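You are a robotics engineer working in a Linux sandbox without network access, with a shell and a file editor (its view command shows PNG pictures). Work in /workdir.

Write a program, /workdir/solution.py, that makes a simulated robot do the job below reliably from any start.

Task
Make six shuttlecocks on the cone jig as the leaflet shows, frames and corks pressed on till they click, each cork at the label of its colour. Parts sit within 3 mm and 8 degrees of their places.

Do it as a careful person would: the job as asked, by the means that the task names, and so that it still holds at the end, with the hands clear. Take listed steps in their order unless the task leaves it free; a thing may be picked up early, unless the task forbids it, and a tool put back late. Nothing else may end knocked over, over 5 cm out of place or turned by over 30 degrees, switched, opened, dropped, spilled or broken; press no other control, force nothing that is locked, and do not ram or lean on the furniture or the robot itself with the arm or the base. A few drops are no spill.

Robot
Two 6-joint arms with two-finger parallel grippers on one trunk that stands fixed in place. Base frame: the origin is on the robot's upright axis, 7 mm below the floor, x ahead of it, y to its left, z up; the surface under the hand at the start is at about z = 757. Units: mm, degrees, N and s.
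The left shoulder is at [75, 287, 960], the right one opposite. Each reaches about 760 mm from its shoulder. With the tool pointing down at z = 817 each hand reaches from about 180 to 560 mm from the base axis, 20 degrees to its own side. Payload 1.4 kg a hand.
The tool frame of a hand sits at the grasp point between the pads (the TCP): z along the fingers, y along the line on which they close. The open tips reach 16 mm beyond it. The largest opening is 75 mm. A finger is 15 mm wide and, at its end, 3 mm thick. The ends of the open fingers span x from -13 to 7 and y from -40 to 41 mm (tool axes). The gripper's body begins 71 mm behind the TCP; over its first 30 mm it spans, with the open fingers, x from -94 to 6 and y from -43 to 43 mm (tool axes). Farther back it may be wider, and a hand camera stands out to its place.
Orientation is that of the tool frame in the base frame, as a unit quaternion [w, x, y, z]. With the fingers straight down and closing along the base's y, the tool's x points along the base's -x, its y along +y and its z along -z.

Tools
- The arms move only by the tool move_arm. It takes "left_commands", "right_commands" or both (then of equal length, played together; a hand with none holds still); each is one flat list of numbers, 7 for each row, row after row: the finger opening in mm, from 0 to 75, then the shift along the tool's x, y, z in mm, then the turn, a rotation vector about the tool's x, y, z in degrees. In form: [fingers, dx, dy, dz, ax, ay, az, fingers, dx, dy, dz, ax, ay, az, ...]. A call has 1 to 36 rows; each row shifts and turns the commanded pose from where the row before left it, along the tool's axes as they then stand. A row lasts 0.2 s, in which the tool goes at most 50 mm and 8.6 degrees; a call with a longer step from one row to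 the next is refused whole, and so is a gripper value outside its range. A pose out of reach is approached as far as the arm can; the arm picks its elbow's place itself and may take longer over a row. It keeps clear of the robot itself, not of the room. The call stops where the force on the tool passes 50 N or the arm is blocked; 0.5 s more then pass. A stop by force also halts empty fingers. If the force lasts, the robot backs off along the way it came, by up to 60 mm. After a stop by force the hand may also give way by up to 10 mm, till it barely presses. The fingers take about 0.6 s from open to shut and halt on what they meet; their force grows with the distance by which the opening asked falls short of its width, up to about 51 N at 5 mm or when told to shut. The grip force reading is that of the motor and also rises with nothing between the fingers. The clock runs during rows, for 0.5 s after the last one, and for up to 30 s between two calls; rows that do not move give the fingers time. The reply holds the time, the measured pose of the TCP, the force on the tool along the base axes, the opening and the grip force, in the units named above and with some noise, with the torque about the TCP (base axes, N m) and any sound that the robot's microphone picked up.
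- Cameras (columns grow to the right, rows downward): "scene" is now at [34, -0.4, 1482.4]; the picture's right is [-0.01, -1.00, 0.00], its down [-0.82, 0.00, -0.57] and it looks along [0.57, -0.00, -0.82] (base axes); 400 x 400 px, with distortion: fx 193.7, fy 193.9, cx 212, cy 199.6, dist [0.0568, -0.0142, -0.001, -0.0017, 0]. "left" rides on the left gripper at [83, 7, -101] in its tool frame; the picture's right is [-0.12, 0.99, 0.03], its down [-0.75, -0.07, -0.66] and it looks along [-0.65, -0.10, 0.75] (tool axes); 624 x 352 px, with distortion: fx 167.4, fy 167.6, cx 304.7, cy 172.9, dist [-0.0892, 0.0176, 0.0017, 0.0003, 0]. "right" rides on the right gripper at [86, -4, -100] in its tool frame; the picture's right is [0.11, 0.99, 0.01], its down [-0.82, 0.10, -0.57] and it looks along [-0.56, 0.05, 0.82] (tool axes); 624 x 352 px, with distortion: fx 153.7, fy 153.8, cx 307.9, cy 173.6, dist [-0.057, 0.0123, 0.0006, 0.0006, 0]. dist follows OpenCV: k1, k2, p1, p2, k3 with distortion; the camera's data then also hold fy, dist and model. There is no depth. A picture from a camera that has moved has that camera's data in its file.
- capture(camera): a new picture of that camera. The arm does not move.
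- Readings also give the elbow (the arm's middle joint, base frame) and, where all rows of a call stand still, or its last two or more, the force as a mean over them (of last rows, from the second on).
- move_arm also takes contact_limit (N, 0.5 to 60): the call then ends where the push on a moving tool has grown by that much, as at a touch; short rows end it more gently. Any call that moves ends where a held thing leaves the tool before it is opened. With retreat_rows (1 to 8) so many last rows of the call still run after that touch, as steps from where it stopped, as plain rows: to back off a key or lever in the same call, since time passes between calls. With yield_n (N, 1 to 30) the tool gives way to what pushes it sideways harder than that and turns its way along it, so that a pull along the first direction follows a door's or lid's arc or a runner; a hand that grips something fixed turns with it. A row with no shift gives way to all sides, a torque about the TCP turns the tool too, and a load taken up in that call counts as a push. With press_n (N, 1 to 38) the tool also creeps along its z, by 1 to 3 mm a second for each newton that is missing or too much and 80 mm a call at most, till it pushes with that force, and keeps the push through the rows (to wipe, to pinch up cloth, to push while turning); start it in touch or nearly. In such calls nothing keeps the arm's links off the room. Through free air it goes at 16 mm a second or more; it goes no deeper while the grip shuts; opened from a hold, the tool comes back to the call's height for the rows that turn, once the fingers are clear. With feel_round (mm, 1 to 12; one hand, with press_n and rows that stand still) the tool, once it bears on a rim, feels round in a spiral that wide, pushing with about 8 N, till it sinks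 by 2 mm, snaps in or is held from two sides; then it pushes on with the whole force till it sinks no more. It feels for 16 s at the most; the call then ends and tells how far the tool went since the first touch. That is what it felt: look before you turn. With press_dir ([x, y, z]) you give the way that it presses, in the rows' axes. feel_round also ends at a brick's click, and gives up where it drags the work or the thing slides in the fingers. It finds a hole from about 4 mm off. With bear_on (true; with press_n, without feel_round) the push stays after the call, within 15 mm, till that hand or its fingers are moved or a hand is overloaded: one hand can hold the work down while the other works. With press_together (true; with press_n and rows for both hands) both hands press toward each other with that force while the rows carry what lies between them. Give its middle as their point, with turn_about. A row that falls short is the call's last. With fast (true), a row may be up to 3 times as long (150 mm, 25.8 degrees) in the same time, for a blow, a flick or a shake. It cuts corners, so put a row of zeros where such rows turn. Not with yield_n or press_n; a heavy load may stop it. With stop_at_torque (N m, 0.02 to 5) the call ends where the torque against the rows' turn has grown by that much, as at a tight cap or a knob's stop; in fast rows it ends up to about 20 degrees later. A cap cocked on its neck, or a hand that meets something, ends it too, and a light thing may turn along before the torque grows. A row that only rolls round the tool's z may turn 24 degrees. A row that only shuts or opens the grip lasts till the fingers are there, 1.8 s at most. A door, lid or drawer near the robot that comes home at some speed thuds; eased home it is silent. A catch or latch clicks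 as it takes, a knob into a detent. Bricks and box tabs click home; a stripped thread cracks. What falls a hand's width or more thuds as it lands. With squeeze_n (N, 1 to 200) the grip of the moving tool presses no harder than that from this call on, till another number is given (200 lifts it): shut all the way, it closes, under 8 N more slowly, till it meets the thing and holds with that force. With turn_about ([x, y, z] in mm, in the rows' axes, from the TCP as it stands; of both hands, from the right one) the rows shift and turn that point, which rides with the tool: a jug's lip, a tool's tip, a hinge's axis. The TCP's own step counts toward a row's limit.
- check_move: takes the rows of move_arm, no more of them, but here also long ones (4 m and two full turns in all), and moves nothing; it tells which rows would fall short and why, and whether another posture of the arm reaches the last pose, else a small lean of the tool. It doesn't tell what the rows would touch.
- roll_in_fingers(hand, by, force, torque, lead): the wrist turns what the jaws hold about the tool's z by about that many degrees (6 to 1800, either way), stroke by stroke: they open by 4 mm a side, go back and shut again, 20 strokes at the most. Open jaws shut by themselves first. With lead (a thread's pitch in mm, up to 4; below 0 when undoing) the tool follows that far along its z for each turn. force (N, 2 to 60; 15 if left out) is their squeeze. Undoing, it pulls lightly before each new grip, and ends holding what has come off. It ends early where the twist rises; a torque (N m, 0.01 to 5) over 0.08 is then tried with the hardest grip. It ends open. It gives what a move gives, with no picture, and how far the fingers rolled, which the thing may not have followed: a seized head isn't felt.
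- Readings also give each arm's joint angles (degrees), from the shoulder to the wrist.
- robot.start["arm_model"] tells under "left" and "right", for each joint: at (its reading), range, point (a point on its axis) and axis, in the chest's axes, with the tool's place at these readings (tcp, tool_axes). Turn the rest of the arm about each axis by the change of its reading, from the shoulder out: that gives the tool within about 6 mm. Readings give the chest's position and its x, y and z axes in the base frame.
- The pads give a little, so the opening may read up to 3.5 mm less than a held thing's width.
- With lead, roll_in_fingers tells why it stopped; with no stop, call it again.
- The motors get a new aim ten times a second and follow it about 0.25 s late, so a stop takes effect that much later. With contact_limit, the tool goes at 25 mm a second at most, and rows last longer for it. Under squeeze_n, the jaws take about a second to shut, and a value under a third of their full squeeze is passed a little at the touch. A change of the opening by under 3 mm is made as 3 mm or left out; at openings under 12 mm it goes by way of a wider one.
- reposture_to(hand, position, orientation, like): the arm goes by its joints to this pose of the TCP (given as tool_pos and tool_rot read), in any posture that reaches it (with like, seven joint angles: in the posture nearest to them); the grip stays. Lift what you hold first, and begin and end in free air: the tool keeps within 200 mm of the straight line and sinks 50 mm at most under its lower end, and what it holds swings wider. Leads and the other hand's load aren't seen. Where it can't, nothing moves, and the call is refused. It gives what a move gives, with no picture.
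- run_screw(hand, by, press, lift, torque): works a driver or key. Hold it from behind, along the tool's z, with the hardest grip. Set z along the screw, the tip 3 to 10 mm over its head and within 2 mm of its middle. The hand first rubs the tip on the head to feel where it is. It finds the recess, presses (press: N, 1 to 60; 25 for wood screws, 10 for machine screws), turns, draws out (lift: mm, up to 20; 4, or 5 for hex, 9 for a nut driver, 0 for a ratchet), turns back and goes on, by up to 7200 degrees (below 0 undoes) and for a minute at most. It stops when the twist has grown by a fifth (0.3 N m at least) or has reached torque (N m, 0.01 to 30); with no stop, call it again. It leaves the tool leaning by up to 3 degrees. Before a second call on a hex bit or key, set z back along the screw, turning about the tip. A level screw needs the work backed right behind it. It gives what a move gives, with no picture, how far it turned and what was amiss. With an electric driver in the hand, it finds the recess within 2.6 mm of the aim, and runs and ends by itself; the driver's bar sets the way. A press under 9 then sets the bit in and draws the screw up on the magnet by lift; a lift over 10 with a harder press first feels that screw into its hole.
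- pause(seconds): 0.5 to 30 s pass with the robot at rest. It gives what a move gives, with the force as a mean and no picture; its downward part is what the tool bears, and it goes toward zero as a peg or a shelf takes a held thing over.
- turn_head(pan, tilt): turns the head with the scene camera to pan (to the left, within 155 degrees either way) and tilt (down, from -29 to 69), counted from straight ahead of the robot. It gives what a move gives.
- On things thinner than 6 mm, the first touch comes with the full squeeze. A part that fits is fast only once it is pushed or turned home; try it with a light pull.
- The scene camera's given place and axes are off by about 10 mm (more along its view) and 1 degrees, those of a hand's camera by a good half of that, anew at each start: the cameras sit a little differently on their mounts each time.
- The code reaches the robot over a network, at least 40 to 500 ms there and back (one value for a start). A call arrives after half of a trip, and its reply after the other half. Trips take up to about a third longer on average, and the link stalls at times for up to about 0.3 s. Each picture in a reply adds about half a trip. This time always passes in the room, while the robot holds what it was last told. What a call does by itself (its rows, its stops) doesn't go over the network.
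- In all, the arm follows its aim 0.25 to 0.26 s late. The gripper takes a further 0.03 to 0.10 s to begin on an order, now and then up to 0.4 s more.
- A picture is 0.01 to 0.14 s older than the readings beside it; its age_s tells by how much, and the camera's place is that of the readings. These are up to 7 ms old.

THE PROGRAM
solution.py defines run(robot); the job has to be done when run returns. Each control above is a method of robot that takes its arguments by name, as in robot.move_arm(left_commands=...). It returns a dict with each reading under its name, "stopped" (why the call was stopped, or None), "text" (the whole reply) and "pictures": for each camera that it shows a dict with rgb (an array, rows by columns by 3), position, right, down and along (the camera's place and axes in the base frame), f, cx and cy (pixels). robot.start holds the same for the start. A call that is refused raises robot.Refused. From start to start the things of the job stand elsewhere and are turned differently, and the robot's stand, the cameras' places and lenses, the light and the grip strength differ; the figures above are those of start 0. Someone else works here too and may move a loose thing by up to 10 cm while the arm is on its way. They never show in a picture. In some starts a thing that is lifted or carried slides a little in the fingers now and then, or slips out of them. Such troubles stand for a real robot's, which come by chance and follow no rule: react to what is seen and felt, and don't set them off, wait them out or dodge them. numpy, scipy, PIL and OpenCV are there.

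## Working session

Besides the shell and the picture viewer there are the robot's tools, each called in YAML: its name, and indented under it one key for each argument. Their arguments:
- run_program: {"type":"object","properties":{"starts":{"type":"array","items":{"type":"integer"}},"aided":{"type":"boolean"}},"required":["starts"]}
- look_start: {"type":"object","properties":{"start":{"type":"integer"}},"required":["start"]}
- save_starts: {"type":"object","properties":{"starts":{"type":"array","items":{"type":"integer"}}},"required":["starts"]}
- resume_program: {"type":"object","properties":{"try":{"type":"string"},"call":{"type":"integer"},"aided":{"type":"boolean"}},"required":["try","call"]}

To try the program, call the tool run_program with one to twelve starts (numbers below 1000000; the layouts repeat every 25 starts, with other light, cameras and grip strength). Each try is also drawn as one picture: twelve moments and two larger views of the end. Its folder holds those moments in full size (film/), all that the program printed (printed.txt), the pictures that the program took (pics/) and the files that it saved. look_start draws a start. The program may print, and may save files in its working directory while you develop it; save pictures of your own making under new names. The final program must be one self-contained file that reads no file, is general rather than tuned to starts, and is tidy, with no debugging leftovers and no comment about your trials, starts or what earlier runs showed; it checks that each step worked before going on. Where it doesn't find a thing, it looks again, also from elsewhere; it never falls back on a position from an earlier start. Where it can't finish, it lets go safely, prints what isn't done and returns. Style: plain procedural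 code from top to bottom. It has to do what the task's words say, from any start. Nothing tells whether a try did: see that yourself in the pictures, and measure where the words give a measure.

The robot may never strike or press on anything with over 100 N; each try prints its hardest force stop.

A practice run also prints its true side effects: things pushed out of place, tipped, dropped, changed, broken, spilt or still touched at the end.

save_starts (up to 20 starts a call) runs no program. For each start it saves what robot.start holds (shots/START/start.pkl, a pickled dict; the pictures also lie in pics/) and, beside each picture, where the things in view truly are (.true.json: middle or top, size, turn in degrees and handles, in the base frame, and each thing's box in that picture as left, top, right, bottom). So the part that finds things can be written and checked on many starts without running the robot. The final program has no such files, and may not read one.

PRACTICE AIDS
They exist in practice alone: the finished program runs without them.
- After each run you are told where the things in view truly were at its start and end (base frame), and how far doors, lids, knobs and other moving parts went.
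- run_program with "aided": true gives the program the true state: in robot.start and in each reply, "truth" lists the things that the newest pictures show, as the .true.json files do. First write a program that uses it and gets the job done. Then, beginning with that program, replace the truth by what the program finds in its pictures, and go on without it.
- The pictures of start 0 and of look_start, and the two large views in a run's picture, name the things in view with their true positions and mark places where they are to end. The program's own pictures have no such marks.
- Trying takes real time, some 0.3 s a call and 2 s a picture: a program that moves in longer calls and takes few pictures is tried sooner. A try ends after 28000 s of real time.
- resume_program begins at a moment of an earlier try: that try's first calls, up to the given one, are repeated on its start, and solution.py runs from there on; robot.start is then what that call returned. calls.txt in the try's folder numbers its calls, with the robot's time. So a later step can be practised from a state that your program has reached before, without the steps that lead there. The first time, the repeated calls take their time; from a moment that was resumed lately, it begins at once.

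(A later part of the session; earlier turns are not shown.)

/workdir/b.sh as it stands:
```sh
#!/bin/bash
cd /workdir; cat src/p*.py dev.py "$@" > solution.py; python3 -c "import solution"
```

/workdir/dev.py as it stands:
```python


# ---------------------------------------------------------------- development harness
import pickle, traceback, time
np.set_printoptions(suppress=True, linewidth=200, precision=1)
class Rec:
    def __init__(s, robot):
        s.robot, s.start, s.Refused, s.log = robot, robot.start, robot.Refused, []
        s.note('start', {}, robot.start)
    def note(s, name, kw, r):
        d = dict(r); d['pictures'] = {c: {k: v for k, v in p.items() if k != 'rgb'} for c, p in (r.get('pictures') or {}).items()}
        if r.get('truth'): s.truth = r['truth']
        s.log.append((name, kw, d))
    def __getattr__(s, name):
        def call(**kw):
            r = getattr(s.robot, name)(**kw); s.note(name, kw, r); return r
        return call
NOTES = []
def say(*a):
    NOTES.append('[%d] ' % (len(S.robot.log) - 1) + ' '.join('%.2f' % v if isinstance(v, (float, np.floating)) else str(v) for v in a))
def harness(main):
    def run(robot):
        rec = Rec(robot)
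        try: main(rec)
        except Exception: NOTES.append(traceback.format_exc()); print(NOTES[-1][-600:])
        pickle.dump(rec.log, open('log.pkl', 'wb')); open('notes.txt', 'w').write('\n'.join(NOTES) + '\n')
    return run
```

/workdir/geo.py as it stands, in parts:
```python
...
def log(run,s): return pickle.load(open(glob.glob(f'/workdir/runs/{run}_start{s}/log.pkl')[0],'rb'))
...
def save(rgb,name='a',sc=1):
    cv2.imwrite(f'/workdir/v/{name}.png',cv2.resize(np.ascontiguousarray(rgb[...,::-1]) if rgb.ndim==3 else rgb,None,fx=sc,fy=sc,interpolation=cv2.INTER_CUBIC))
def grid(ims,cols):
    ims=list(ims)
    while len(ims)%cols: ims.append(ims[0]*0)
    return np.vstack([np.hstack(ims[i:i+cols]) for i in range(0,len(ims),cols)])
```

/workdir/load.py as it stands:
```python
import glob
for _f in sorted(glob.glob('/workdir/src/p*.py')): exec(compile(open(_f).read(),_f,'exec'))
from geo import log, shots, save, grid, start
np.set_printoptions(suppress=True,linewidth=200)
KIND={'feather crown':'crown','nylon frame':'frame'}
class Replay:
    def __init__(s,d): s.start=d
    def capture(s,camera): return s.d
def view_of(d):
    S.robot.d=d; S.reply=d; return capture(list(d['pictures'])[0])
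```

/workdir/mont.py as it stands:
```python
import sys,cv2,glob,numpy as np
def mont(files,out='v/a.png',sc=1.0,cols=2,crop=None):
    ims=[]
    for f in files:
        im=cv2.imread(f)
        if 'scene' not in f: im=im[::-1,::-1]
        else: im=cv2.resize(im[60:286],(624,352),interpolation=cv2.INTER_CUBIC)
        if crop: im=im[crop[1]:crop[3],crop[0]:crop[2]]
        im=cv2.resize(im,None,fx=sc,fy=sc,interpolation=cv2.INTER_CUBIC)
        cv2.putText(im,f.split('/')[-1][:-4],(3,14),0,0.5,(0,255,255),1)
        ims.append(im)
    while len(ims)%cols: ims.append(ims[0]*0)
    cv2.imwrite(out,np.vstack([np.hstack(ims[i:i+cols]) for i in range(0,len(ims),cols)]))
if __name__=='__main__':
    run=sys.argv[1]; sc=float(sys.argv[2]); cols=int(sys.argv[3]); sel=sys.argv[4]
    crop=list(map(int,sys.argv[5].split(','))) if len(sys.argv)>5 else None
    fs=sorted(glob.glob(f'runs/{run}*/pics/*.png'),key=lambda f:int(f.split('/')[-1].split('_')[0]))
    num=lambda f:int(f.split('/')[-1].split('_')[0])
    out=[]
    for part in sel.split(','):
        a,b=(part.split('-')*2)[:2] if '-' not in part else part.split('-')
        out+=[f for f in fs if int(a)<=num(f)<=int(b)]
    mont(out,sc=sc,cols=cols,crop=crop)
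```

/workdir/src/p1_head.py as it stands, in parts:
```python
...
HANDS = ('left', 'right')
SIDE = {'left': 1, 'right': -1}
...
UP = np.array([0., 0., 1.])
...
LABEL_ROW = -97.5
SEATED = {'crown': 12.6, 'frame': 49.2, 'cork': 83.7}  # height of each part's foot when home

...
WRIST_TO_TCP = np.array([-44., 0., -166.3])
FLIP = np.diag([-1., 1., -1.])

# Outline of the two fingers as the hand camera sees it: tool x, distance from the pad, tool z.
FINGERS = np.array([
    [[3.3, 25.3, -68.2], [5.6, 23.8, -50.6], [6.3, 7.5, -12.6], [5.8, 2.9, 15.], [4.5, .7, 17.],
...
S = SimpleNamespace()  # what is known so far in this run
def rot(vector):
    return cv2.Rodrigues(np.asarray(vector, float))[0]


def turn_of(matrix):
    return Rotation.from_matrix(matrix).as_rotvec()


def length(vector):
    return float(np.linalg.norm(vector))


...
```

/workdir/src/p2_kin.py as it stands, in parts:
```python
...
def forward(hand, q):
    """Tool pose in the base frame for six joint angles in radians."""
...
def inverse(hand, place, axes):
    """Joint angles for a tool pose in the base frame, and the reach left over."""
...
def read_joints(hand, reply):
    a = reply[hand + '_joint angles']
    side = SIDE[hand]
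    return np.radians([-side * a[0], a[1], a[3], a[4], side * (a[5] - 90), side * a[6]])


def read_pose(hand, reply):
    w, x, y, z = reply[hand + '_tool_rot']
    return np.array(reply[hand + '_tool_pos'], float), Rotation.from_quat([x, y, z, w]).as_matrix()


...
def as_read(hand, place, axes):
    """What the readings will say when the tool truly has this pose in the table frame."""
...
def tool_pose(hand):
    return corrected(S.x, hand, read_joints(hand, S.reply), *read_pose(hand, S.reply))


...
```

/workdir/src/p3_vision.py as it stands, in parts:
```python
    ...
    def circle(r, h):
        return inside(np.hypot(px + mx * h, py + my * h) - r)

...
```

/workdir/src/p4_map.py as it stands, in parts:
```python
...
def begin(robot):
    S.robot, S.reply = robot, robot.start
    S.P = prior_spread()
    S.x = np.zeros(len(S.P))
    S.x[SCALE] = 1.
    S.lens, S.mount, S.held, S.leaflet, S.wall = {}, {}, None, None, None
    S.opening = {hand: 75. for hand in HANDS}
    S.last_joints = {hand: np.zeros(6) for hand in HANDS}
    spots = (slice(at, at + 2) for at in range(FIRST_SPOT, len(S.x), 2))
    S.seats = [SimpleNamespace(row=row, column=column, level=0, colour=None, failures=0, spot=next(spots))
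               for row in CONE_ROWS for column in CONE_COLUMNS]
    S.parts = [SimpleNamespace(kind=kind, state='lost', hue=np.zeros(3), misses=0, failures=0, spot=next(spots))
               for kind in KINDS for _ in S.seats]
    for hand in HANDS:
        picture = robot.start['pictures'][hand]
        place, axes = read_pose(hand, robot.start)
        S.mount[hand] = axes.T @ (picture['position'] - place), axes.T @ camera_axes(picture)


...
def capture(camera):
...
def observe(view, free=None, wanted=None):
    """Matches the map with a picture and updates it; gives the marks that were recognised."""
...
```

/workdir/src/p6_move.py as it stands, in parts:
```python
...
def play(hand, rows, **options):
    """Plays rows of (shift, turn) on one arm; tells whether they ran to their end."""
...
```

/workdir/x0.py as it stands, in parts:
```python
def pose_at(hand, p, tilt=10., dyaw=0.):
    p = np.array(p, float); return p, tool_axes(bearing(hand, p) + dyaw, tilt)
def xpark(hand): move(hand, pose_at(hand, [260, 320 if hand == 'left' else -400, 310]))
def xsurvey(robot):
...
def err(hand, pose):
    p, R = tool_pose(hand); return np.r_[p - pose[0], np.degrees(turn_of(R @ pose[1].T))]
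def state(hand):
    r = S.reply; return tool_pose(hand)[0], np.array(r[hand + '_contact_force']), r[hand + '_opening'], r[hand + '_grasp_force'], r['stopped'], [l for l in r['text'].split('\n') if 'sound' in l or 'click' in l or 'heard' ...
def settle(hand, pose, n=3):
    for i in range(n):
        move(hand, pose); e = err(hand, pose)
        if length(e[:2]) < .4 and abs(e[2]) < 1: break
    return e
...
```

```bash
cd /workdir && cat >> load.py <<'EOF'
import pickle
def rlog(name): return pickle.load(open(glob.glob(f'/workdir/runs/{name}*/log.pkl')[0],'rb'))
def commands(L,h):
    p,R=read_pose(h,L[0][2]); out=[]
    for i,(n,kw,d) in enumerate(L):
        if n=='move_arm' and h+'_commands' in kw:
            for r in np.reshape(kw[h+'_commands'],(-1,7)): p=p+R@r[1:4]; R=R@rot(np.radians(r[4:]))
            out.append((i,p,R,d))
    return out
EOF
cat > t15.py <<'EOF'
exec(open('load.py').read())
L=rlog('008'); h='right'
print(set(l.split(':')[0] for n,kw,d in L for l in d.get('text','').split('\n')))
q0=None
for i,p,R,d in commands(L,h):
    qc=inverse(h,p,R)[0]; q=inverse(h,*read_pose(h,d))[0]; q=(q+read_joints(h,d))/2
    if q0 is not None and (i<46 or 60<i<85): print(i,'moved',np.degrees(q-q0).round(1),'lag',np.degrees(qc-q).round(2),d.get(h+'_mean force'))
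    q0=q
EOF
python3 t15.py
```

```text
{'left_contact_force', 't', 'chest axes', 'right_contact_force', "left joints allow a turn about the tool's z of", 'right hand out of reach, approached as far as the arm can', 'chest position', 'left_grasp_force', 'taken', 'right_joint angles', 'right_mean force', 'left_tool_rot', 'head pan, tilt', 'right_tool_pos', 'left_opening', 'left_moment', 'right_grasp_force', 'left_joint angles', 'right_opening', 'right_tool_rot', 'left_mean force', 'left hand out of reach, approached as far as the arm can', 'left_elbow', 'right_moment', 'left_tool_pos', "right joints allow a turn about the tool's z of", 'right_elbow'}
14 moved [ 36.   22.8  -1.8 -20.4   1.5  12.9] lag [ 0.07  0.75 -1.13  0.07  0.48  0.13] None
16 moved [ 20.8  15.9 -13.9  -3.4  -1.3 -13.9] lag [-0.78  1.62 -2.54  1.14 -0.15  0.51] None
18 moved [ -0.7 -25.6  44.7 -26.6  -8.9 -23.2] lag [ 0.19 -0.2   0.19 -0.02 -0.29 -0.62] None
20 moved [-27.9  22.2 -29.9  20.5   9.7  41.8] lag [ 0.16  0.37 -0.46  0.37  0.29 -0.18] None
22 moved [-21.9 -29.5  -1.2  31.8  -0.9 -18.4] lag [-3.73 -1.45 -3.46  5.32 -0.03 -1.07] None
23 moved [ 43.4  13.9  30.7 -49.8   0.7   1.7] lag [-1.73 -2.53 -1.14  4.12 -0.19 -2.48] None
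25 moved [ 0.7  5.5  2.3 -7.2 -0.2  0.4] lag [-1.96 -3.52  0.    3.64 -0.16 -2.61] None
27 moved [ 0.1  1.7  1.9 -4.1 -0.  -0.4] lag [-2.17 -3.86  0.2   3.84 -0.11 -2.44] None
29 moved [-0.1  0.  -0.   0.  -0.1 -0.1] lag [-2.1  -3.88  0.22  3.83 -0.05 -2.3 ] [-0.69, -0.35, -0.02]
31 moved [ -0.2 -12.  -17.4  29.6   0.1   0.1] lag [-2.42 -2.71 -1.95  4.58  0.11 -1.78] None
33 moved [  9.   29.4 -38.5   8.4   0.1   0.3] lag [-2.82 -2.37 -0.38  3.    0.12 -1.31] None
34 moved [  0.    1.1  11.4 -12.4   0.    0.2] lag [-2.82 -2.15 -0.42  3.28  0.05 -1.39] None
36 moved [ 0.1  2.7  3.5 -5.7 -0.  -0. ] lag [-2.82 -2.08 -0.38  2.97  0.05 -1.58] None
38 moved [-0.   0.8 -0.5  0.1  0.   0. ] lag [-2.79 -2.21 -0.31  2.35  0.02 -1.78] None
39 moved [-0.   0.3 -0.4 -0.5 -0.1 -0.4] lag [-2.74 -2.59  0.18  2.21  0.06 -1.72] None
40 moved [ 0.1 -0.   0.4 -0.3  0.  -0. ] lag [-2.77 -2.92  0.17  2.42  0.1  -1.57] None
41 moved [ 0.   0.   0.4 -0.5 -0.  -0.1] lag [-2.77 -2.79  0.16  2.41  0.11 -1.52] [1.71, 0.54, 0.84]
42 moved [-0.  -0.   0.6 -0.8  0.   0. ] lag [-2.76 -2.63 -0.07  2.7   0.09 -1.52] [1.6, 0.8, 0.26]
43 moved [ 0.  -0.   0.1 -0.3 -0.  -0. ] lag [-2.77 -2.47  0.17  2.51  0.12 -1.51] [0.47, -0.24, 0.85]
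44 moved [-0.   0.   0.1 -0.1  0.   0. ] lag [-2.74 -2.35  0.45  2.11  0.11 -1.54] [-0.51, -0.33, 3.91]
45 moved [-0.  0.  0. -0.  0.  0.] lag [-2.69 -2.21  0.79  1.63  0.11 -1.54] [1.81, 0.54, 5.45]
61 moved [ -3.6  22.1 -39.5  16.5   0.   -0.8] lag [-3.08 -0.21 -3.51  4.42  0.03 -1.59] None
62 moved [ -0.1  -0.3  14.8 -13.6  -0.   -0.3] lag [-2.94 -0.58 -3.14  4.04 -0.1  -1.36] None
64 moved [ 0.1  2.8  2.5 -5.8 -0.5  0.5] lag [-3.   -1.5  -1.51  3.45  0.18 -1.55] None
66 moved [ 0.   0.2  0.7 -0.5  0.2 -0. ] lag [-2.87 -2.09 -0.85  3.    0.42 -1.73] None
67 moved [-0.  -0.1  0.6 -0.5  0.3 -0.2] lag [-2.74 -2.55 -0.98  3.15  0.25 -1.67] None
68 moved [ 0.1 -0.3  0.  -0.  -0.   0. ] lag [-2.66 -2.63 -1.21  3.38  0.11 -1.64] None
69 moved [ 0.   0.   0.  -0.2 -0.  -0. ] lag [-2.66 -2.57 -0.79  2.99  0.11 -1.64] [1.92, 0.89, 0.26]
70 moved [ 0.2 -0.1  0.4 -0.5  0.  -0.2] lag [-2.87 -2.44 -0.72  2.92  0.08 -1.43] [0.14, -0.28, 0.26]
71 moved [-0.1 -0.   0.5 -0.7 -0.   0. ] lag [-2.8  -2.34 -0.79  3.05  0.11 -1.45] [2.42, 1.53, 1.4]
72 moved [-0.   0.1  0.2 -0.3  0.   0. ] lag [-2.79 -2.33 -0.53  2.82  0.11 -1.46] [1.94, 1.07, 0.7]
73 moved [-0.  -0.   0.3 -0.3 -0.  -0. ] lag [-2.77 -2.21 -0.36  2.6   0.13 -1.43] [2.25, 1.12, 1.34]
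74 moved [ 0.   0.   0.1  0.  -0.1  0. ] lag [-2.78 -2.15  0.03  2.03  0.21 -1.47] [-0.32, -0.58, 2.94]
75 moved [-0.   0.   0.  -0.   0.   0.1] lag [-2.76 -2.1   0.43  1.53  0.21 -1.54] [2.31, 1.05, 3.91]
76 moved [ 0.  -0.1  0.2 -0.2 -0.  -0. ] lag [-2.78 -1.9   0.64  1.22  0.23 -1.53] [2.48, 0.46, 6.19]
77 moved [ 0.   0.   0.1 -0.1  0.   0. ] lag [-2.77 -1.81  1.01  0.76  0.23 -1.53] [2.09, 0.78, 7.11]
78 moved [-0.  -0.2  0.2 -0.2  0.   0. ] lag [-2.73 -1.52  1.18  0.47  0.18 -1.57] [1.23, 0.29, 7.18]
79 moved [-0.  -0.1  0.2 -0.2  0.   0. ] lag [-2.71 -1.34  1.36  0.16  0.18 -1.59] [0.87, 0.43, 8.44]
80 moved [0. 0. 0. 0. 0. 0.] lag [-2.7  -1.23  1.71 -0.36  0.17 -1.6 ] [1.6, 0.21, 9.75]
81 moved [ 0.  -0.5  0.8 -0.8 -0.  -0. ] lag [-2.71 -0.65  1.31 -0.08  0.18 -1.6 ] [1.6, 0.3, 8.94]
82 moved [-0.   0.   0.  -0.1  0.   0. ] lag [-2.69 -0.55  1.7  -0.53  0.18 -1.62] [1.47, 0.45, 12.46]
84 moved [-0.1  0.  -0.2  0.3  0.   0. ] lag [-2.68 -1.35 -1.49  3.3   0.17 -1.59] [-3.46, -2.01, -0.39]
```

```bash
cd /workdir && python3 - <<'EOF'
exec(open('load.py').read())
L=rlog('008')
for i,(n,kw,d) in enumerate(L):
    for l in d.get('text','').split('\n'):
        if 'out of reach' in l: h=l.split()[0]; print(i,l,d[h+'_joint angles'],d['stopped'],[k for k in d if 'reach' in k])
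print([(j['at'],j['range']) for j in L[0][2]['arm_model']['left']['joints']] if 'joints' in L[0][2]['arm_model']['left'] else L[0][2]['arm_model']['left'])
EOF
cat > x2.py <<'EOF'
def jrows(hand, qs):
    rows = []
    for q in qs:
        p, R = forward(hand, q); p0, R0 = S.cmd[hand]; turn = turn_of(R0.T @ R)
        n = int(max(length(p - p0) / 40, np.degrees(length(turn)) / 8)) + 1
        rows += [np.r_[(p - p0) @ R0 @ rot(turn * i / n), np.degrees(turn)] / n for i in range(n)]
        S.cmd[hand] = p, R
    return rows
def main(robot):
    begin(robot); S.cmd = {h: read_pose(h, S.reply) for h in HANDS}; rng = np.random.default_rng(0)
    for h in HANDS:
        p, R = pose_at(h, [480, 260 * SIDE[h], 900], 15); q0 = inverse(h, p, R)[0]
        play(h, jrows(h, [q0]))
        for k in [*range(1, 9), *range(7, -9, -1), *range(-7, 1)]:
            play(h, jrows(h, [q0 + np.radians(.25 * k) * np.array([1, 1, -1, 1, 1, 1])] * 2))
        for amp in (1.2, .7):
          for n in range(6):
            q = q0 + np.radians(rng.normal(0, 2, 6)); play(h, jrows(h, [q, q]))
            play(h, jrows(h, [q + np.radians(a) * (-1) ** i * np.array([1, 1, -1, 1, 1, 1]) for i, a in enumerate(np.linspace(amp, 0, 12))]))
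        play(h, [np.zeros(6)] * 20)
run = harness(main)
EOF
./b.sh x0.py x2.py
```

```text
13 left hand out of reach, approached as far as the arm can: row 7 (row 7: joint 4 at its end (1 is at the shoulder); short by 6.0 mm and 0.0 degrees) [-7.0, -9.2, 0.0, 93.8, 87.6, 89.7, -2.6] None ['left hand out of reach, approached as far as the arm can']
22 right hand out of reach, approached as far as the arm can: row 7 (row 7: joint 4 at its end (1 is at the shoulder); short by 27.0 mm and 4.0 degrees) [-20.7, -1.3, 0.0, 90.1, 87.2, 89.6, 0.2] None ['right hand out of reach, approached as far as the arm can']
{'at': [41.64, 11.79, 0.0, 89.16, 78.84, 90.11, 41.45], 'range': [[-148.0, 173.0], [-88.0, 118.0], [0.0, 0.0], [2.0, 175.0], [-88.0, 88.0], [2.0, 178.0], [-118.0, 118.0]], 'point': [[60.0, 300.0, -40.9], [74.9, 286.7, 0.0], [74.9, 286.7, 0.0], [115.2, 250.8, 258.4], [303.5, 83.4, 270.8], [333.3, 57.0, 197.0], [303.9, 83.2, 161.5]], 'axis': [[0.0, 0.0, -1.0], [0.6645, 0.7473, 0.0], [0.0, 0.0, 0.0], [0.6645, 0.7473, 0.0], [0.6645, 0.7473, 0.0], [0.7473, -0.6645, 0.0037], [-0.0041, 0.001, 1.0]], 'slides': [False, False, False, False, False, False, False], 'tcp': [260.4, 83.3, 30.3], 'tool_axes': [[-1.0, 0.0034, -0.0041], [0.0034, 1.0, -0.001], [0.0041, -0.001, -1.0]]}
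```

run_program:
  starts: [0,4,6]

```text
start 0: the program ran to its end; ended at 197 s after 116 calls; force stops 0; side effects: none; picture: runs/009_start0/film.png
truly, at the start (base frame, mm): feather crown middle [332.0, -172.0, 777.0], turned 72.0 degrees; feather crown middle [730.0, 280.0, 777.0], turned 27.0 degrees; feather crown middle [388.0, 275.0, 777.0], turned 166.0 degrees; feather crown middle [337.0, -264.0, 777.0], turned -21.0 degrees; feather crown middle [598.0, 70.0, 777.0], turned 123.0 degrees; feather crown middle [528.0, 377.0, 777.0], turned 80.0 degrees; nylon frame middle [524.0, 220.0, 777.0], turned 136.0 degrees; green-striped cork middle [415.0, -333.0, 768.0], turned -113.0 degrees; nylon frame middle [248.0, -191.0, 777.0], turned 53.0 degrees; green-striped cork middle [466.0, -246.0, 768.0], turned -54.0 degrees; nylon frame middle [324.0, -89.0, 777.0], turned 7.0 degrees; blue-striped cork middle [346.0, -336.0, 768.0], turned 29.0 degrees; nylon frame middle [294.0, 161.0, 777.0], turned 49.0 degrees; blue-striped cork middle [571.0, -222.0, 768.0], turned 80.0 degrees; nylon frame middle [602.0, -60.0, 777.0], turned 76.0 degrees; red-striped cork middle [552.0, -459.0, 768.0], turned 119.0 degrees
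truly, at the end (base frame, mm): feather crown middle [332.0, -172.0, 777.0], turned 72.0 degrees; feather crown middle [730.0, 280.0, 777.0], turned 27.0 degrees; feather crown middle [388.0, 275.0, 777.0], turned 166.0 degrees; feather crown middle [337.0, -264.0, 777.0], turned -21.0 degrees; feather crown middle [598.0, 70.0, 777.0], turned 123.0 degrees; feather crown middle [528.0, 377.0, 777.0], turned 80.0 degrees; nylon frame middle [524.0, 220.0, 777.0], turned 136.0 degrees; green-striped cork middle [415.0, -333.0, 768.0], turned -113.0 degrees; nylon frame middle [248.0, -191.0, 777.0], turned 53.0 degrees; green-striped cork middle [466.0, -246.0, 768.0], turned -54.0 degrees; nylon frame middle [324.0, -89.0, 777.0], turned 7.0 degrees; blue-striped cork middle [346.0, -336.0, 768.0], turned 29.0 degrees; nylon frame middle [294.0, 161.0, 777.0], turned 49.0 degrees; blue-striped cork middle [571.0, -222.0, 768.0], turned 80.0 degrees; nylon frame middle [602.0, -60.0, 777.0], turned 76.0 degrees; red-striped cork middle [552.0, -459.0, 768.0], turned 119.0 degrees

start 4: the program ran to its end; ended at 187 s after 116 calls; force stops 0; side effects: none; picture: runs/009_start4/film.png
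truly, at the start (base frame, mm): feather crown middle [342.0, 232.0, 769.0], turned -137.0 degrees; feather crown middle [434.0, 405.0, 769.0], turned 128.0 degrees; feather crown middle [623.0, -128.0, 769.0], turned -147.0 degrees; feather crown middle [529.0, -233.0, 769.0], turned 124.0 degrees; feather crown middle [500.0, 261.0, 769.0], turned 160.0 degrees; feather crown middle [641.0, 205.0, 769.0], turned 84.0 degrees; nylon frame middle [322.0, -76.0, 769.0], turned -96.0 degrees; green-striped cork middle [417.0, -258.0, 761.0], turned -12.0 degrees; nylon frame middle [303.0, -152.0, 769.0], turned -116.0 degrees; green-striped cork middle [357.0, -312.0, 761.0], turned 9.0 degrees; nylon frame middle [398.0, -93.0, 769.0], turned 178.0 degrees; blue-striped cork middle [593.0, -252.0, 761.0], turned -17.0 degrees; nylon frame middle [448.0, -111.0, 769.0], turned -39.0 degrees; blue-striped cork middle [698.0, -297.0, 761.0], turned -3.0 degrees; nylon frame middle [316.0, 44.0, 769.0], turned -56.0 degrees; red-striped cork middle [528.0, -315.0, 761.0], turned -171.0 degrees
truly, at the end (base frame, mm): feather crown middle [342.0, 232.0, 769.0], turned -137.0 degrees; feather crown middle [434.0, 405.0, 769.0], turned 128.0 degrees; feather crown middle [623.0, -128.0, 769.0], turned -147.0 degrees; feather crown middle [529.0, -233.0, 769.0], turned 124.0 degrees; feather crown middle [500.0, 261.0, 769.0], turned 160.0 degrees; feather crown middle [641.0, 205.0, 769.0], turned 84.0 degrees; nylon frame middle [322.0, -76.0, 769.0], turned -96.0 degrees; green-striped cork middle [417.0, -258.0, 761.0], turned -12.0 degrees; nylon frame middle [303.0, -152.0, 769.0], turned -116.0 degrees; green-striped cork middle [357.0, -312.0, 761.0], turned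 9.0 degrees; nylon frame middle [398.0, -93.0, 769.0], turned 178.0 degrees; blue-striped cork middle [593.0, -252.0, 761.0], turned -17.0 degrees; nylon frame middle [448.0, -111.0, 769.0], turned -39.0 degrees; blue-striped cork middle [698.0, -297.0, 761.0], turned -3.0 degrees; nylon frame middle [316.0, 44.0, 769.0], turned -56.0 degrees; red-striped cork middle [528.0, -315.0, 761.0], turned -171.0 degrees

start 6: the program ran to its end; ended at 193 s after 116 calls; force stops 0; side effects: none; picture: runs/009_start6/film.png
truly, at the start (base frame, mm): feather crown middle [344.0, -230.0, 764.0], turned -80.0 degrees; feather crown middle [331.0, 277.0, 764.0], turned -169.0 degrees; feather crown middle [408.0, 245.0, 764.0], turned -140.0 degrees; feather crown middle [442.0, 347.0, 764.0], turned 11.0 degrees; feather crown middle [516.0, 305.0, 764.0], turned -144.0 degrees; feather crown middle [471.0, -198.0, 764.0], turned -158.0 degrees; nylon frame middle [275.0, -27.0, 765.0], turned 143.0 degrees; green-striped cork middle [498.0, -313.0, 756.0], turned -125.0 degrees; nylon frame middle [303.0, -133.0, 765.0], turned -94.0 degrees; green-striped cork middle [335.0, -368.0, 756.0], turned 103.0 degrees; nylon frame middle [403.0, -144.0, 765.0], turned -67.0 degrees; blue-striped cork middle [422.0, -317.0, 756.0], turned 162.0 degrees; nylon frame middle [326.0, 103.0, 765.0], turned 160.0 degrees; blue-striped cork middle [634.0, -322.0, 756.0], turned 151.0 degrees; nylon frame middle [553.0, -151.0, 765.0], turned -148.0 degrees; red-striped cork middle [499.0, -491.0, 756.0], turned 43.0 degrees
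truly, at the end (base frame, mm): feather crown middle [344.0, -230.0, 764.0], turned -80.0 degrees; feather crown middle [331.0, 277.0, 764.0], turned -169.0 degrees; feather crown middle [408.0, 245.0, 764.0], turned -140.0 degrees; feather crown middle [442.0, 347.0, 764.0], turned 11.0 degrees; feather crown middle [516.0, 305.0, 764.0], turned -144.0 degrees; feather crown middle [471.0, -198.0, 764.0], turned -158.0 degrees; nylon frame middle [275.0, -27.0, 765.0], turned 143.0 degrees; green-striped cork middle [498.0, -313.0, 756.0], turned -125.0 degrees; nylon frame middle [303.0, -133.0, 765.0], turned -94.0 degrees; green-striped cork middle [335.0, -368.0, 756.0], turned 103.0 degrees; nylon frame middle [403.0, -144.0, 765.0], turned -67.0 degrees; blue-striped cork middle [422.0, -317.0, 756.0], turned 162.0 degrees; nylon frame middle [326.0, 103.0, 765.0], turned 160.0 degrees; blue-striped cork middle [634.0, -322.0, 756.0], turned 151.0 degrees; nylon frame middle [553.0, -151.0, 765.0], turned -148.0 degrees; red-striped cork middle [499.0, -491.0, 756.0], turned 43.0 degrees
```

```bash
cd /workdir && cat >> load.py <<'EOF'
def plot(series,w=300,hh=130,title='',ylim=None):
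    im=np.full((hh,w,3),255,np.uint8); A=np.concatenate([np.asarray(s,float) for s in series]); lo,hi=ylim or (A.min(),A.max()+1e-9)
    Y=lambda v:int(hh-5-(v-lo)/(hi-lo)*(hh-10))
    cv2.line(im,(0,Y(0)),(w,Y(0)),(200,200,200))
    for s,c in zip(series,[(200,0,0),(0,0,220),(0,150,0),(0,0,0),(200,120,0),(150,0,150)]):
        pts=np.array([[int(3+i*(w-6)/max(len(s)-1,1)),Y(v)] for i,v in enumerate(s)],np.int32); cv2.polylines(im,[pts],False,c,1,cv2.LINE_AA)
        for p in pts: cv2.circle(im,tuple(map(int,p)),1,c,-1)
    cv2.putText(im,'%s %.2f..%.2f'%(title,lo,hi),(3,10),0,.35,(0,0,0)); cv2.rectangle(im,(0,0),(w-1,hh-1),(0,0,0)); return im
EOF
cat > t16.py <<'EOF'
exec(open('load.py').read())
ims=[]
for st in (0,4,6):
  for h in HANDS:
    L=rlog(f'009_start{st}'); C=commands(L,h)
    lag=np.degrees([inverse(h,p,R)[0]-(inverse(h,*read_pose(h,d))[0]+read_joints(h,d))/2 for i,p,R,d in C])
    ims+=[plot([lag[:,j]],260,130,f'{st}{h[0]} j{j+1}',(-1.5,1.5)) for j in range(6)]
save(grid(ims,6))
EOF
python3 t16.py
```

```text
(no output)
```

View /workdir/v/a.png

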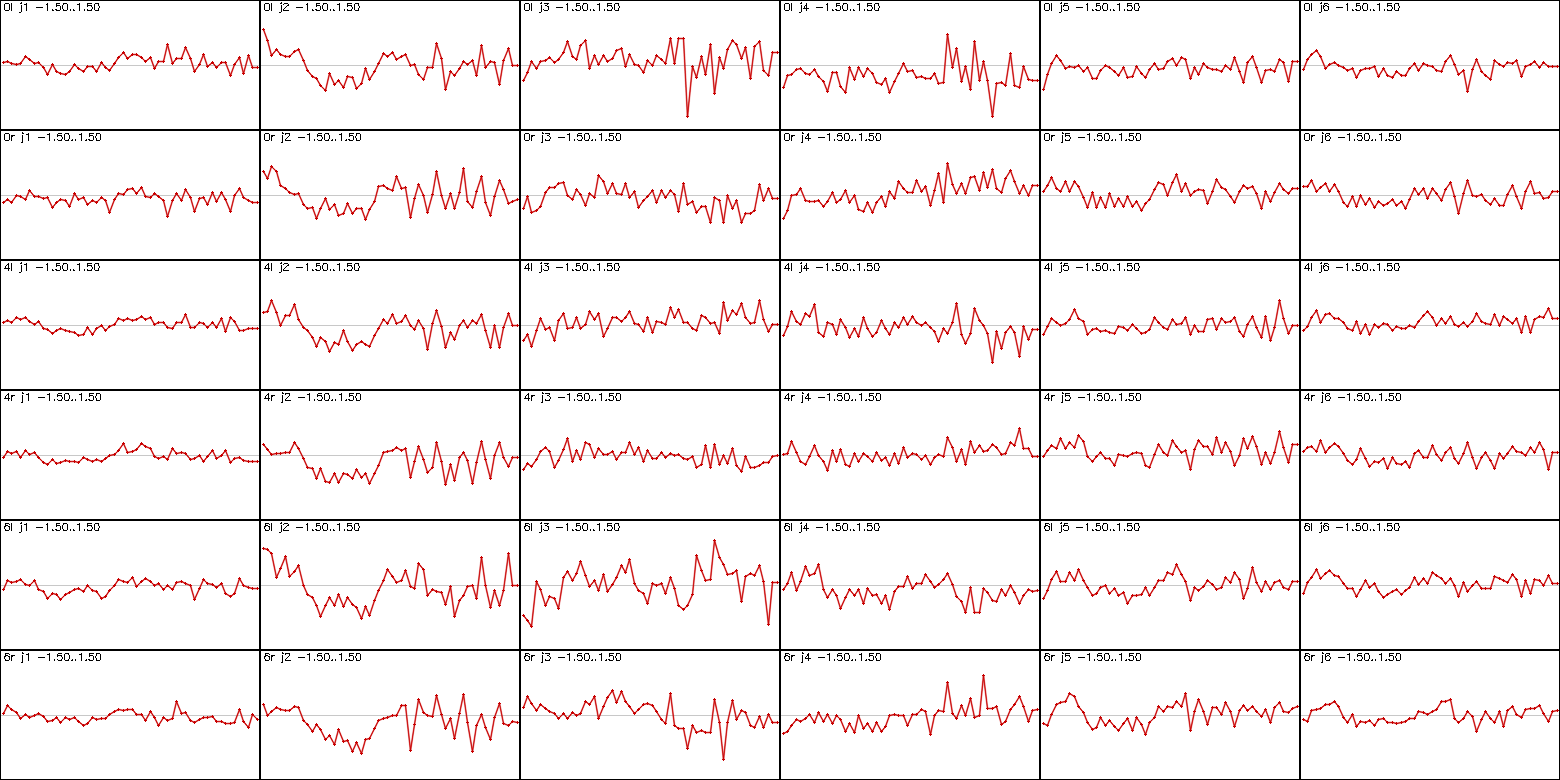

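```bash
cd /workdir && cat > t16.py <<'EOF'
exec(open('load.py').read())
for st in (0,4,6):
  for h in HANDS:
    L=rlog(f'009_start{st}'); C=commands(L,h)
    e=np.array([np.r_[read_pose(h,d)[0]-p,np.degrees(turn_of(read_pose(h,d)[1]@R.T))] for i,p,R,d in C])
    print(st,h,'plain',e[33:57:2].std(0).round(2),'d1.2',e[34:45:2].mean(0)[:3].round(1),e[34:45:2].std(0).round(2),'d.7',e[46:57:2].std(0).round(2))
print(e[:33,:3].round(1).T)
print(np.array([d[h+'_joint angles'] for i,p,R,d in C[:33]]).T[[0,1,3,4,5]])
EOF
python3 t16.py
```

```text
0 left plain [1.6  1.54 3.37 0.2  0.43 0.21] d1.2 [-0.2 -0.3  0.6] [0.64 0.68 0.83 0.07 0.09 0.07] d.7 [0.27 0.47 0.7  0.1  0.1  0.08]
0 right plain [1.25 2.16 2.71 0.21 0.4  0.27] d1.2 [-0.2  0.5 -0.8] [0.64 0.46 1.17 0.05 0.08 0.14] d.7 [0.51 0.5  1.23 0.06 0.16 0.1 ]
4 left plain [1.61 0.79 2.85 0.25 0.54 0.17] d1.2 [-0.3  0.1 -0.4] [0.29 0.35 0.6  0.12 0.12 0.06] d.7 [0.45 0.45 0.43 0.1  0.1  0.06]
4 right plain [1.22 1.17 2.39 0.31 0.4  0.31] d1.2 [-0.5 -0.4 -2. ] [0.36 0.57 0.75 0.06 0.08 0.12] d.7 [0.18 0.54 0.56 0.1  0.05 0.06]
6 left plain [2.12 1.02 2.19 0.21 0.39 0.26] d1.2 [-0.6  0.4 -0.3] [0.71 0.56 0.84 0.06 0.15 0.08] d.7 [0.39 0.45 0.66 0.08 0.12 0.07]
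6 right plain [1.28 1.68 2.48 0.24 0.47 0.31] d1.2 [-1.1  0.2 -1.6] [0.46 0.39 0.69 0.05 0.13 0.07] d.7 [0.36 0.57 0.28 0.04 0.11 0.12]
[[-0.8  0.7  0.4  0.4  0.7  0.4  0.6 -0.3  0.2 -0.7 -0.9 -1.2 -0.4 -0.8 -0.9 -0.1 -0.4 -0.9 -1.1  0.4  0.1  0.1  0.2 -0.2  0.2  0.   0.6  1.2  0.4  1.3  0.4  0.2 -0.6]
 [ 0.1 -1.4 -1.1 -1.   0.1 -0.9 -0.8 -0.8 -0.9  0.1  1.6  1.8  1.3  1.1  1.1  1.1  1.2  2.3  2.3  1.8  1.5  0.7  1.4  1.7  0.7 -0.7 -1.4 -1.1 -1.5 -1.2 -0.8 -0.4 -0.5]
 [ 2.7  1.9  1.8  1.7  1.9  1.1  1.3  1.5  0.7 -1.  -2.2 -2.6 -1.7 -2.5 -2.7 -2.4 -3.2 -3.  -3.7 -2.6 -3.8 -3.3 -4.2 -2.9 -3.  -2.2 -0.3  0.3  0.7  0.9  0.4  1.2  0.7]]
[[ 5.4  5.5  5.8  6.1  6.5  6.7  7.   7.2  7.4  7.2  7.1  6.8  6.5  6.4  6.   5.8  5.5  5.3  5.2  4.9  4.5  4.3  4.   3.8  3.4  3.6  3.8  4.1  4.3  4.5  4.9  5.2  5.6]
 [30.2 30.7 30.9 31.  31.3 31.6 31.9 32.  32.3 32.3 32.2 32.1 31.7 31.6 31.6 31.2 31.2 30.6 30.6 30.3 30.4 29.9 29.9 29.3 29.1 29.1 29.1 29.3 29.5 29.7 30.  30.  30.2]
 [83.2 82.7 82.5 82.5 82.1 81.9 81.7 81.6 81.4 81.6 81.9 82.1 82.4 82.5 82.5 82.9 82.9 83.7 83.7 83.7 83.7 84.3 84.3 84.8 85.1 85.  84.7 84.3 84.1 83.9 83.7 83.7 83.6]
 [51.6 51.8 52.  52.  52.3 52.5 52.7 53.1 53.2 53.1 52.7 52.6 52.2 52.1 52.1 51.6 51.6 51.  51.  50.6 50.6 50.1 50.1 49.7 49.2 49.5 49.7 50.  50.4 50.4 50.7 50.8 51. ]
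 [89.8 89.5 89.5 89.5 89.3 89.1 89.  88.7 88.2 88.3 88.3 88.3 88.7 89.2 89.2 89.6 89.7 89.8 90.3 90.7 90.6 91.2 91.2 91.3 91.8 91.7 91.7 91.3 91.2 90.9 90.8 90.5 90.5]]
```

```bash
cd /workdir && python3 mont.py 008 1.6 4 28,30,37,49,56,58,65,87,94,96,103,121 190,70,430,270
```

```text
(no output)
```

View /workdir/v/a.png

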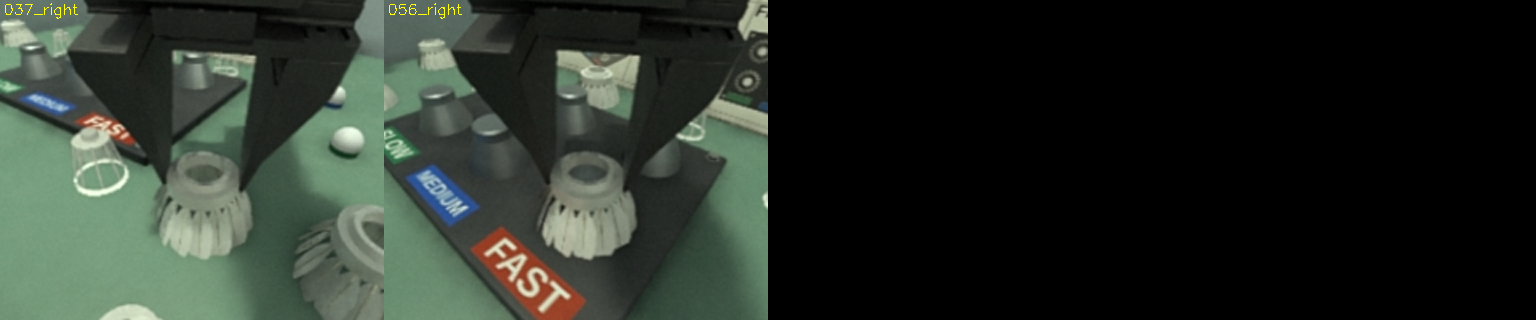

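```bash
cd /workdir && cat >> load.py <<'EOF'
import os
def picfiles(name,L=None):
    D=os.path.dirname(glob.glob(f'/workdir/runs/{name}*/log.pkl')[0]); L=L or rlog(name)
    fs=sorted([f for f in glob.glob(D+'/pics/*.png') if '/000_' not in f],key=lambda f:int(f.split('/')[-1].split('_')[0]))
    idx=[i for i,(n,kw,d) in enumerate(L) if n=='capture']
    assert len(idx)==len(fs),(len(idx),len(fs))
    return dict(zip(idx,fs))
EOF
cat > m.py <<'EOF'
# python3 m.py RUN scale cols idx,a-b [crop]
exec(open('/workdir/load.py').read())
import sys
def mont(run,sc,sel,crop):
    P=picfiles(run); ims=[]
    for part in sel.split(','):
        a,b=(part.split('-')*2)[:2] if '-' not in part else part.split('-')
        for i in P:
            if int(a)<=i<=int(b):
                im=cv2.imread(P[i]); im=im[::-1,::-1] if 'scene' not in P[i] else cv2.resize(im[90:316],(624,352),interpolation=cv2.INTER_CUBIC)
                if crop: im=im[crop[1]:crop[3],crop[0]:crop[2]]
                im=cv2.resize(im,None,fx=sc,fy=sc,interpolation=cv2.INTER_CUBIC); cv2.putText(im,str(i),(3,14),0,.5,(0,255,255),1); ims.append(im)
    return ims
a=sys.argv; crop=list(map(int,a[5].split(','))) if len(a)>5 else None
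cv2.imwrite('/workdir/v/a.png',grid([im for r,s in zip(a[1].split('+'),a[4].split('+')) for im in mont(r,float(a[2]),s,crop)],int(a[3])))
EOF
python3 m.py 008 2 6 28,30,37,49,56,58,65,87,94,96,103,121 250,110,380,260
```

```text
(no output)
```

View /workdir/v/a.png

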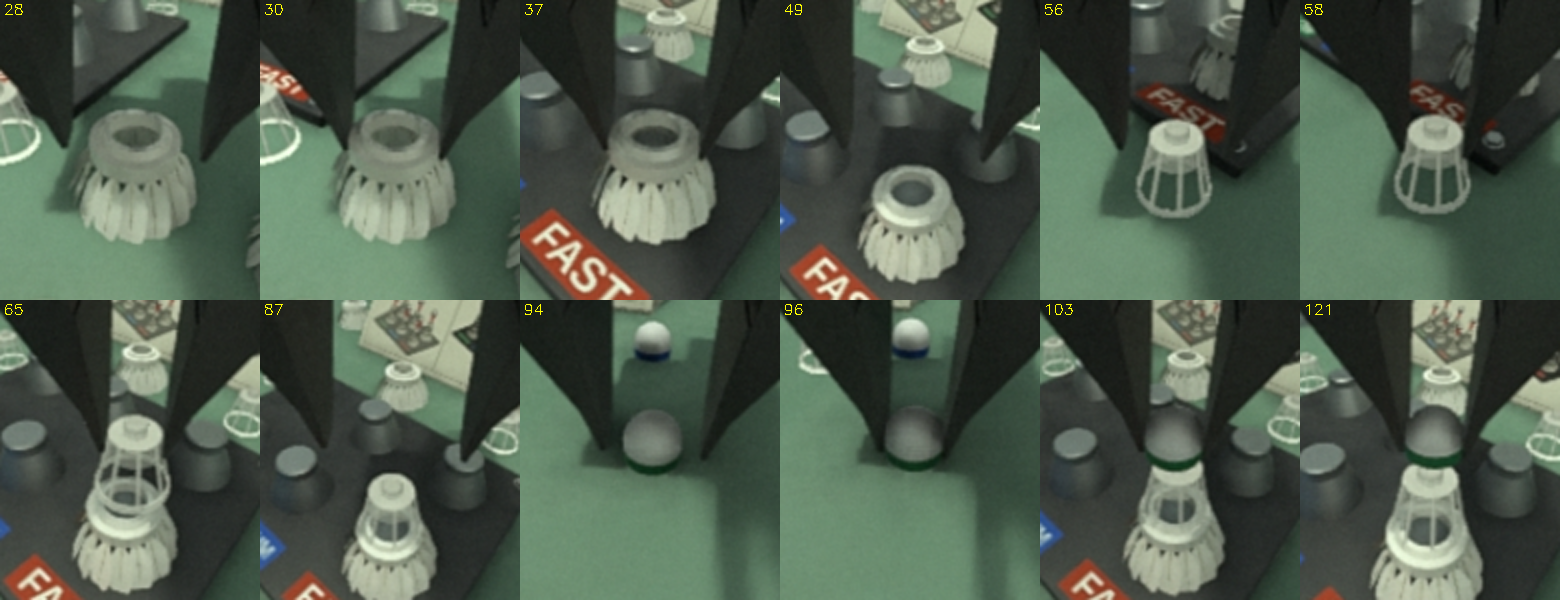

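```bash
cd /workdir && cat >> load.py <<'EOF'
def jac(h,q):
    p,R=forward(h,q); return np.array([np.r_[(forward(h,q+d)[0]-p)/1000,turn_of(forward(h,q+d)[1]@R.T)]*1e5 for d in np.eye(6)*1e-5]).T
EOF
cat > t17.py <<'EOF'
exec(open('load.py').read())
L=rlog('008'); h='right'
for a,b in ((68,84),(106,122)):
    C=[c for c in commands(L,h) if a<c[0]<=b]
    lag=np.array([inverse(h,p,R)[0]-read_joints(h,d) for i,p,R,d in C])
    tau=np.array([-jac(h,read_joints(h,d)).T@np.r_[d[h+'_mean force'],d[h+'_moment']] for i,p,R,d in C])
    print([(np.polyfit(lag[:,j],tau[:,j],1)[0].round(1),np.corrcoef(lag[:,j],tau[:,j])[0,1].round(2)) for j in range(6)])
    print(np.degrees(lag[:,1:4]-lag[0,1:4]).T.round(1)); print(tau[:,1:4].T.round(1))
EOF
python3 t17.py | sed 's/np.float64//g'
```

```text
[((-2.4), (-0.02)), ((125.0), (0.75)), ((66.2), (0.93)), ((-5.7), (-0.31)), ((-5.1), (-0.1)), ((2.2), (0.1))]
[[ 0.   0.1  0.1  0.2  0.3  0.4  0.4  0.6  0.7  1.   1.2  1.3  1.8  1.9  1.1]
 [ 0.   0.2  0.1  0.3  0.5  0.9  1.3  1.5  1.9  2.1  2.2  2.5  2.2  2.6 -0.6]
 [ 0.  -0.1 -0.1 -0.2 -0.5 -1.1 -1.6 -1.9 -2.3 -2.6 -2.9 -3.4 -3.2 -3.6  0.2]]
[[ 0.3  0.   0.9  0.5  0.8  1.1  1.9  2.9  3.3  3.   3.6  4.3  3.8  5.3 -0.6]
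 [ 0.7 -0.   1.2  0.9  1.1  0.5  1.8  2.3  2.6  2.1  2.4  2.9  2.7  3.5 -1.4]
 [ 0.5 -0.1  0.7  0.6  0.6 -0.1  0.6  0.6  0.7  0.3  0.3  0.5  0.4  0.4 -1. ]]
[((-4.3), (-0.03)), ((88.9), (0.65)), ((82.3), (0.9)), ((-48.5), (-0.76)), ((-346.7), (-0.33)), ((-5.5), (-0.16))]
[[ 0.  -0.1  0.1  0.1  0.2  0.7  0.8  0.9  1.1  1.4  1.7  1.8  1.9  2.   1.5]
 [ 0.   0.3  0.6  1.1  1.6  1.2  1.6  2.   2.3  2.   2.1  2.5  2.5  2.8 -0.4]
 [ 0.  -0.2 -0.6 -1.  -1.4 -1.1 -1.3 -1.6 -1.6 -1.3 -1.2 -1.3 -1.  -0.9  0.6]]
[[ 0.5  0.4  2.   2.1  2.5  2.8  3.1  4.2  4.7  4.4  4.3  4.5  5.   5.  -0.3]
 [ 0.6  0.2  2.1  1.9  2.   2.7  2.6  3.3  3.8  3.   3.3  2.9  3.6  3.3 -2. ]
 [ 0.3 -0.   0.9  0.6  0.4  1.   0.7  0.8  1.   0.4  0.7  0.2  0.6  0.4 -1.8]]
```

```bash
cd /workdir && cat > src/p6_move.py <<'EOF'
# ---------------------------------------------------------------- moving

def command(hand, aims, step=40., **options):
    """Leads the commanded pose through aims in the base frame; tells whether it got there."""
    rows = []
    for goal, goal_axes in aims:
        place, axes = S.aim[hand]
        turn = turn_of(axes.T @ goal_axes)
        count = int(max(length(goal - place) / step, np.degrees(length(turn)) / 8)) + 1
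        rows += [[S.opening[hand], *(goal - place) @ axes @ rot(turn * i / count) / count,
                  *np.degrees(turn) / count] for i in range(count)]
        S.aim[hand] = goal, goal_axes
    for first in range(0, len(rows), 36):
        numbers = np.round(rows[first:first + 36], 5).ravel().tolist()
        S.reply = S.robot.move_arm(**{hand + '_commands': numbers}, **options)
        S.clicks += 'click' in S.reply['text']
        if S.reply['stopped'] or 'out of reach' in S.reply['text']:
            S.aim[hand] = read_pose(hand, S.reply)
            return False
    return True


def shiver(hand, q, count=14):
    """A dying shake about the joint angles q, which takes the friction's slack out of the joints."""
    return [forward(hand, q + SHIVER * (-1) ** i * share) for i, share in enumerate(np.linspace(1, 0, count))]


def move(hand, *poses, step=40., fine=False):
    """Moves through poses in the table frame, in free air."""
    aims = [as_read(hand, *pose) for pose in poses]
    arrived = command(hand, aims + (shiver(hand, inverse(hand, *aims[-1])[0]) if fine else aims[-1:]), step)
    if fine:
        (place, axes), (read_place, read_axes) = S.aim[hand], read_pose(hand, S.reply)
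        gain = np.clip(length(read_place - place) / 3, .4, 1)
        S.aim[hand] = place + gain * (read_place - place), rot(gain * turn_of(read_axes @ axes.T)) @ axes
    return arrived


def strain(hand, q, point, force):
    """How far each soft joint has to be commanded past q to exert a force at a point of the tool."""
    def place_of(angles):
        place, axes = forward(hand, angles)
        return place + axes @ point
    levers = np.array([place_of(q + change) - place_of(q) for change in 1e-5 * np.eye(6)]) * 1e5
    return levers @ force / STIFFNESS


def set_opening(hand, opening, **options):
    S.opening[hand] = float(opening)
    command(hand, [S.aim[hand]] * 3, **options)


def look(hand):
    return observe(capture(hand))


EOF
python3 - <<'EOF'
p=open('src/p1_head.py').read()
p=p.replace("FLIP = np.diag([-1., 1., -1.])\n","FLIP = np.diag([-1., 1., -1.])\nSTIFFNESS = np.array([80., 80., 80., 10., 10., 10.]) * 1000  # N mm per radian\nSHIVER = np.radians([.35, .75, -.7, .45, .45, .4])\n")
p=p.replace("SEATED = {'crown': 12.6, 'frame': 49.2, 'cork': 83.7}","SEATED = {'crown': 14., 'frame': 50.6, 'cork': 85.1}")
open('src/p1_head.py','w').write(p)
p=open('src/p4_map.py').read()
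p=p.replace("    S.last_joints =","    S.aim, S.clicks = {hand: read_pose(hand, S.reply) for hand in HANDS}, 0\n    S.last_joints =")
open('src/p4_map.py','w').write(p)
p=open('x0.py').read()
p=p.replace("-400, 310]))","-400, 310], 25))").replace("move(hand, pose); e","move(hand, pose, fine=True); e").replace("np.array(r[hand + '_contact_force'])","np.array(r.get(hand + '_mean force', r[hand + '_contact_force']))")
open('x0.py','w').write(p)
EOF
cat > x3.py <<'EOF'
def main(robot):
    xsurvey(robot); rng = np.random.default_rng(0); tip = np.array([3., 0, 16.])
    for h, xy, tilt, dy, full in (('right', (500, -380), 0, 30, 1), ('right', (520, -380), 15, 0, 0), ('right', (620, -350), 32, 20, 1), ('right', (650, -350), 45, 0, 0), ('right', (680, -350), 54, 0, 0), ('right', (680, -350), 62, 0, 0), ('left', (620, 290), 30, -15, 1)):
        if h == 'left': xpark('right')
        S.opening[h] = 10.
        at = lambda z: pose_at(h, [*xy, z], tilt, dy)
        move(h, at(130), at(40), fine=True); look(h); move(h, at(26), fine=True); n = len(look(h))
        q = inverse(h, *as_read(h, *at(15)))[0]
        qc = q + strain(h, q, tip, -4 * UP)
        command(h, shiver(h, qc) + [forward(h, qc)] * 3, step=12); z0 = tool_pose(h)[0]; n = len(look(h))
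        say(h, tilt, 'touch', z0, n, err(h, at(0)), state(h)[1:])
        if full:
            for f in (10, 17, 24, 30, 36, 30, 30, 30, 25, 25, 25, 18, 10):
                F = np.r_[rng.uniform(-.2, .2, 2) * f * (f in (30, 25)), -f]
                ok = command(h, [forward(h, q + strain(h, q, tip, F))] * 4, step=12)
                say('  ', F, ok, err(h, at(0)), state(h)[1], S.reply['stopped'])
                if not ok: say(S.reply['text'][-300:]); break
                if f == 36:
                    x, P = S.x.copy(), S.P.copy(); say('    seen', len(look(h)), err(h, at(0))); S.x, S.P = x, P
        command(h, [forward(h, q)]); move(h, at(130))
run = harness(main)
EOF
./b.sh x0.py x3.py
```

```text
(no output)
```

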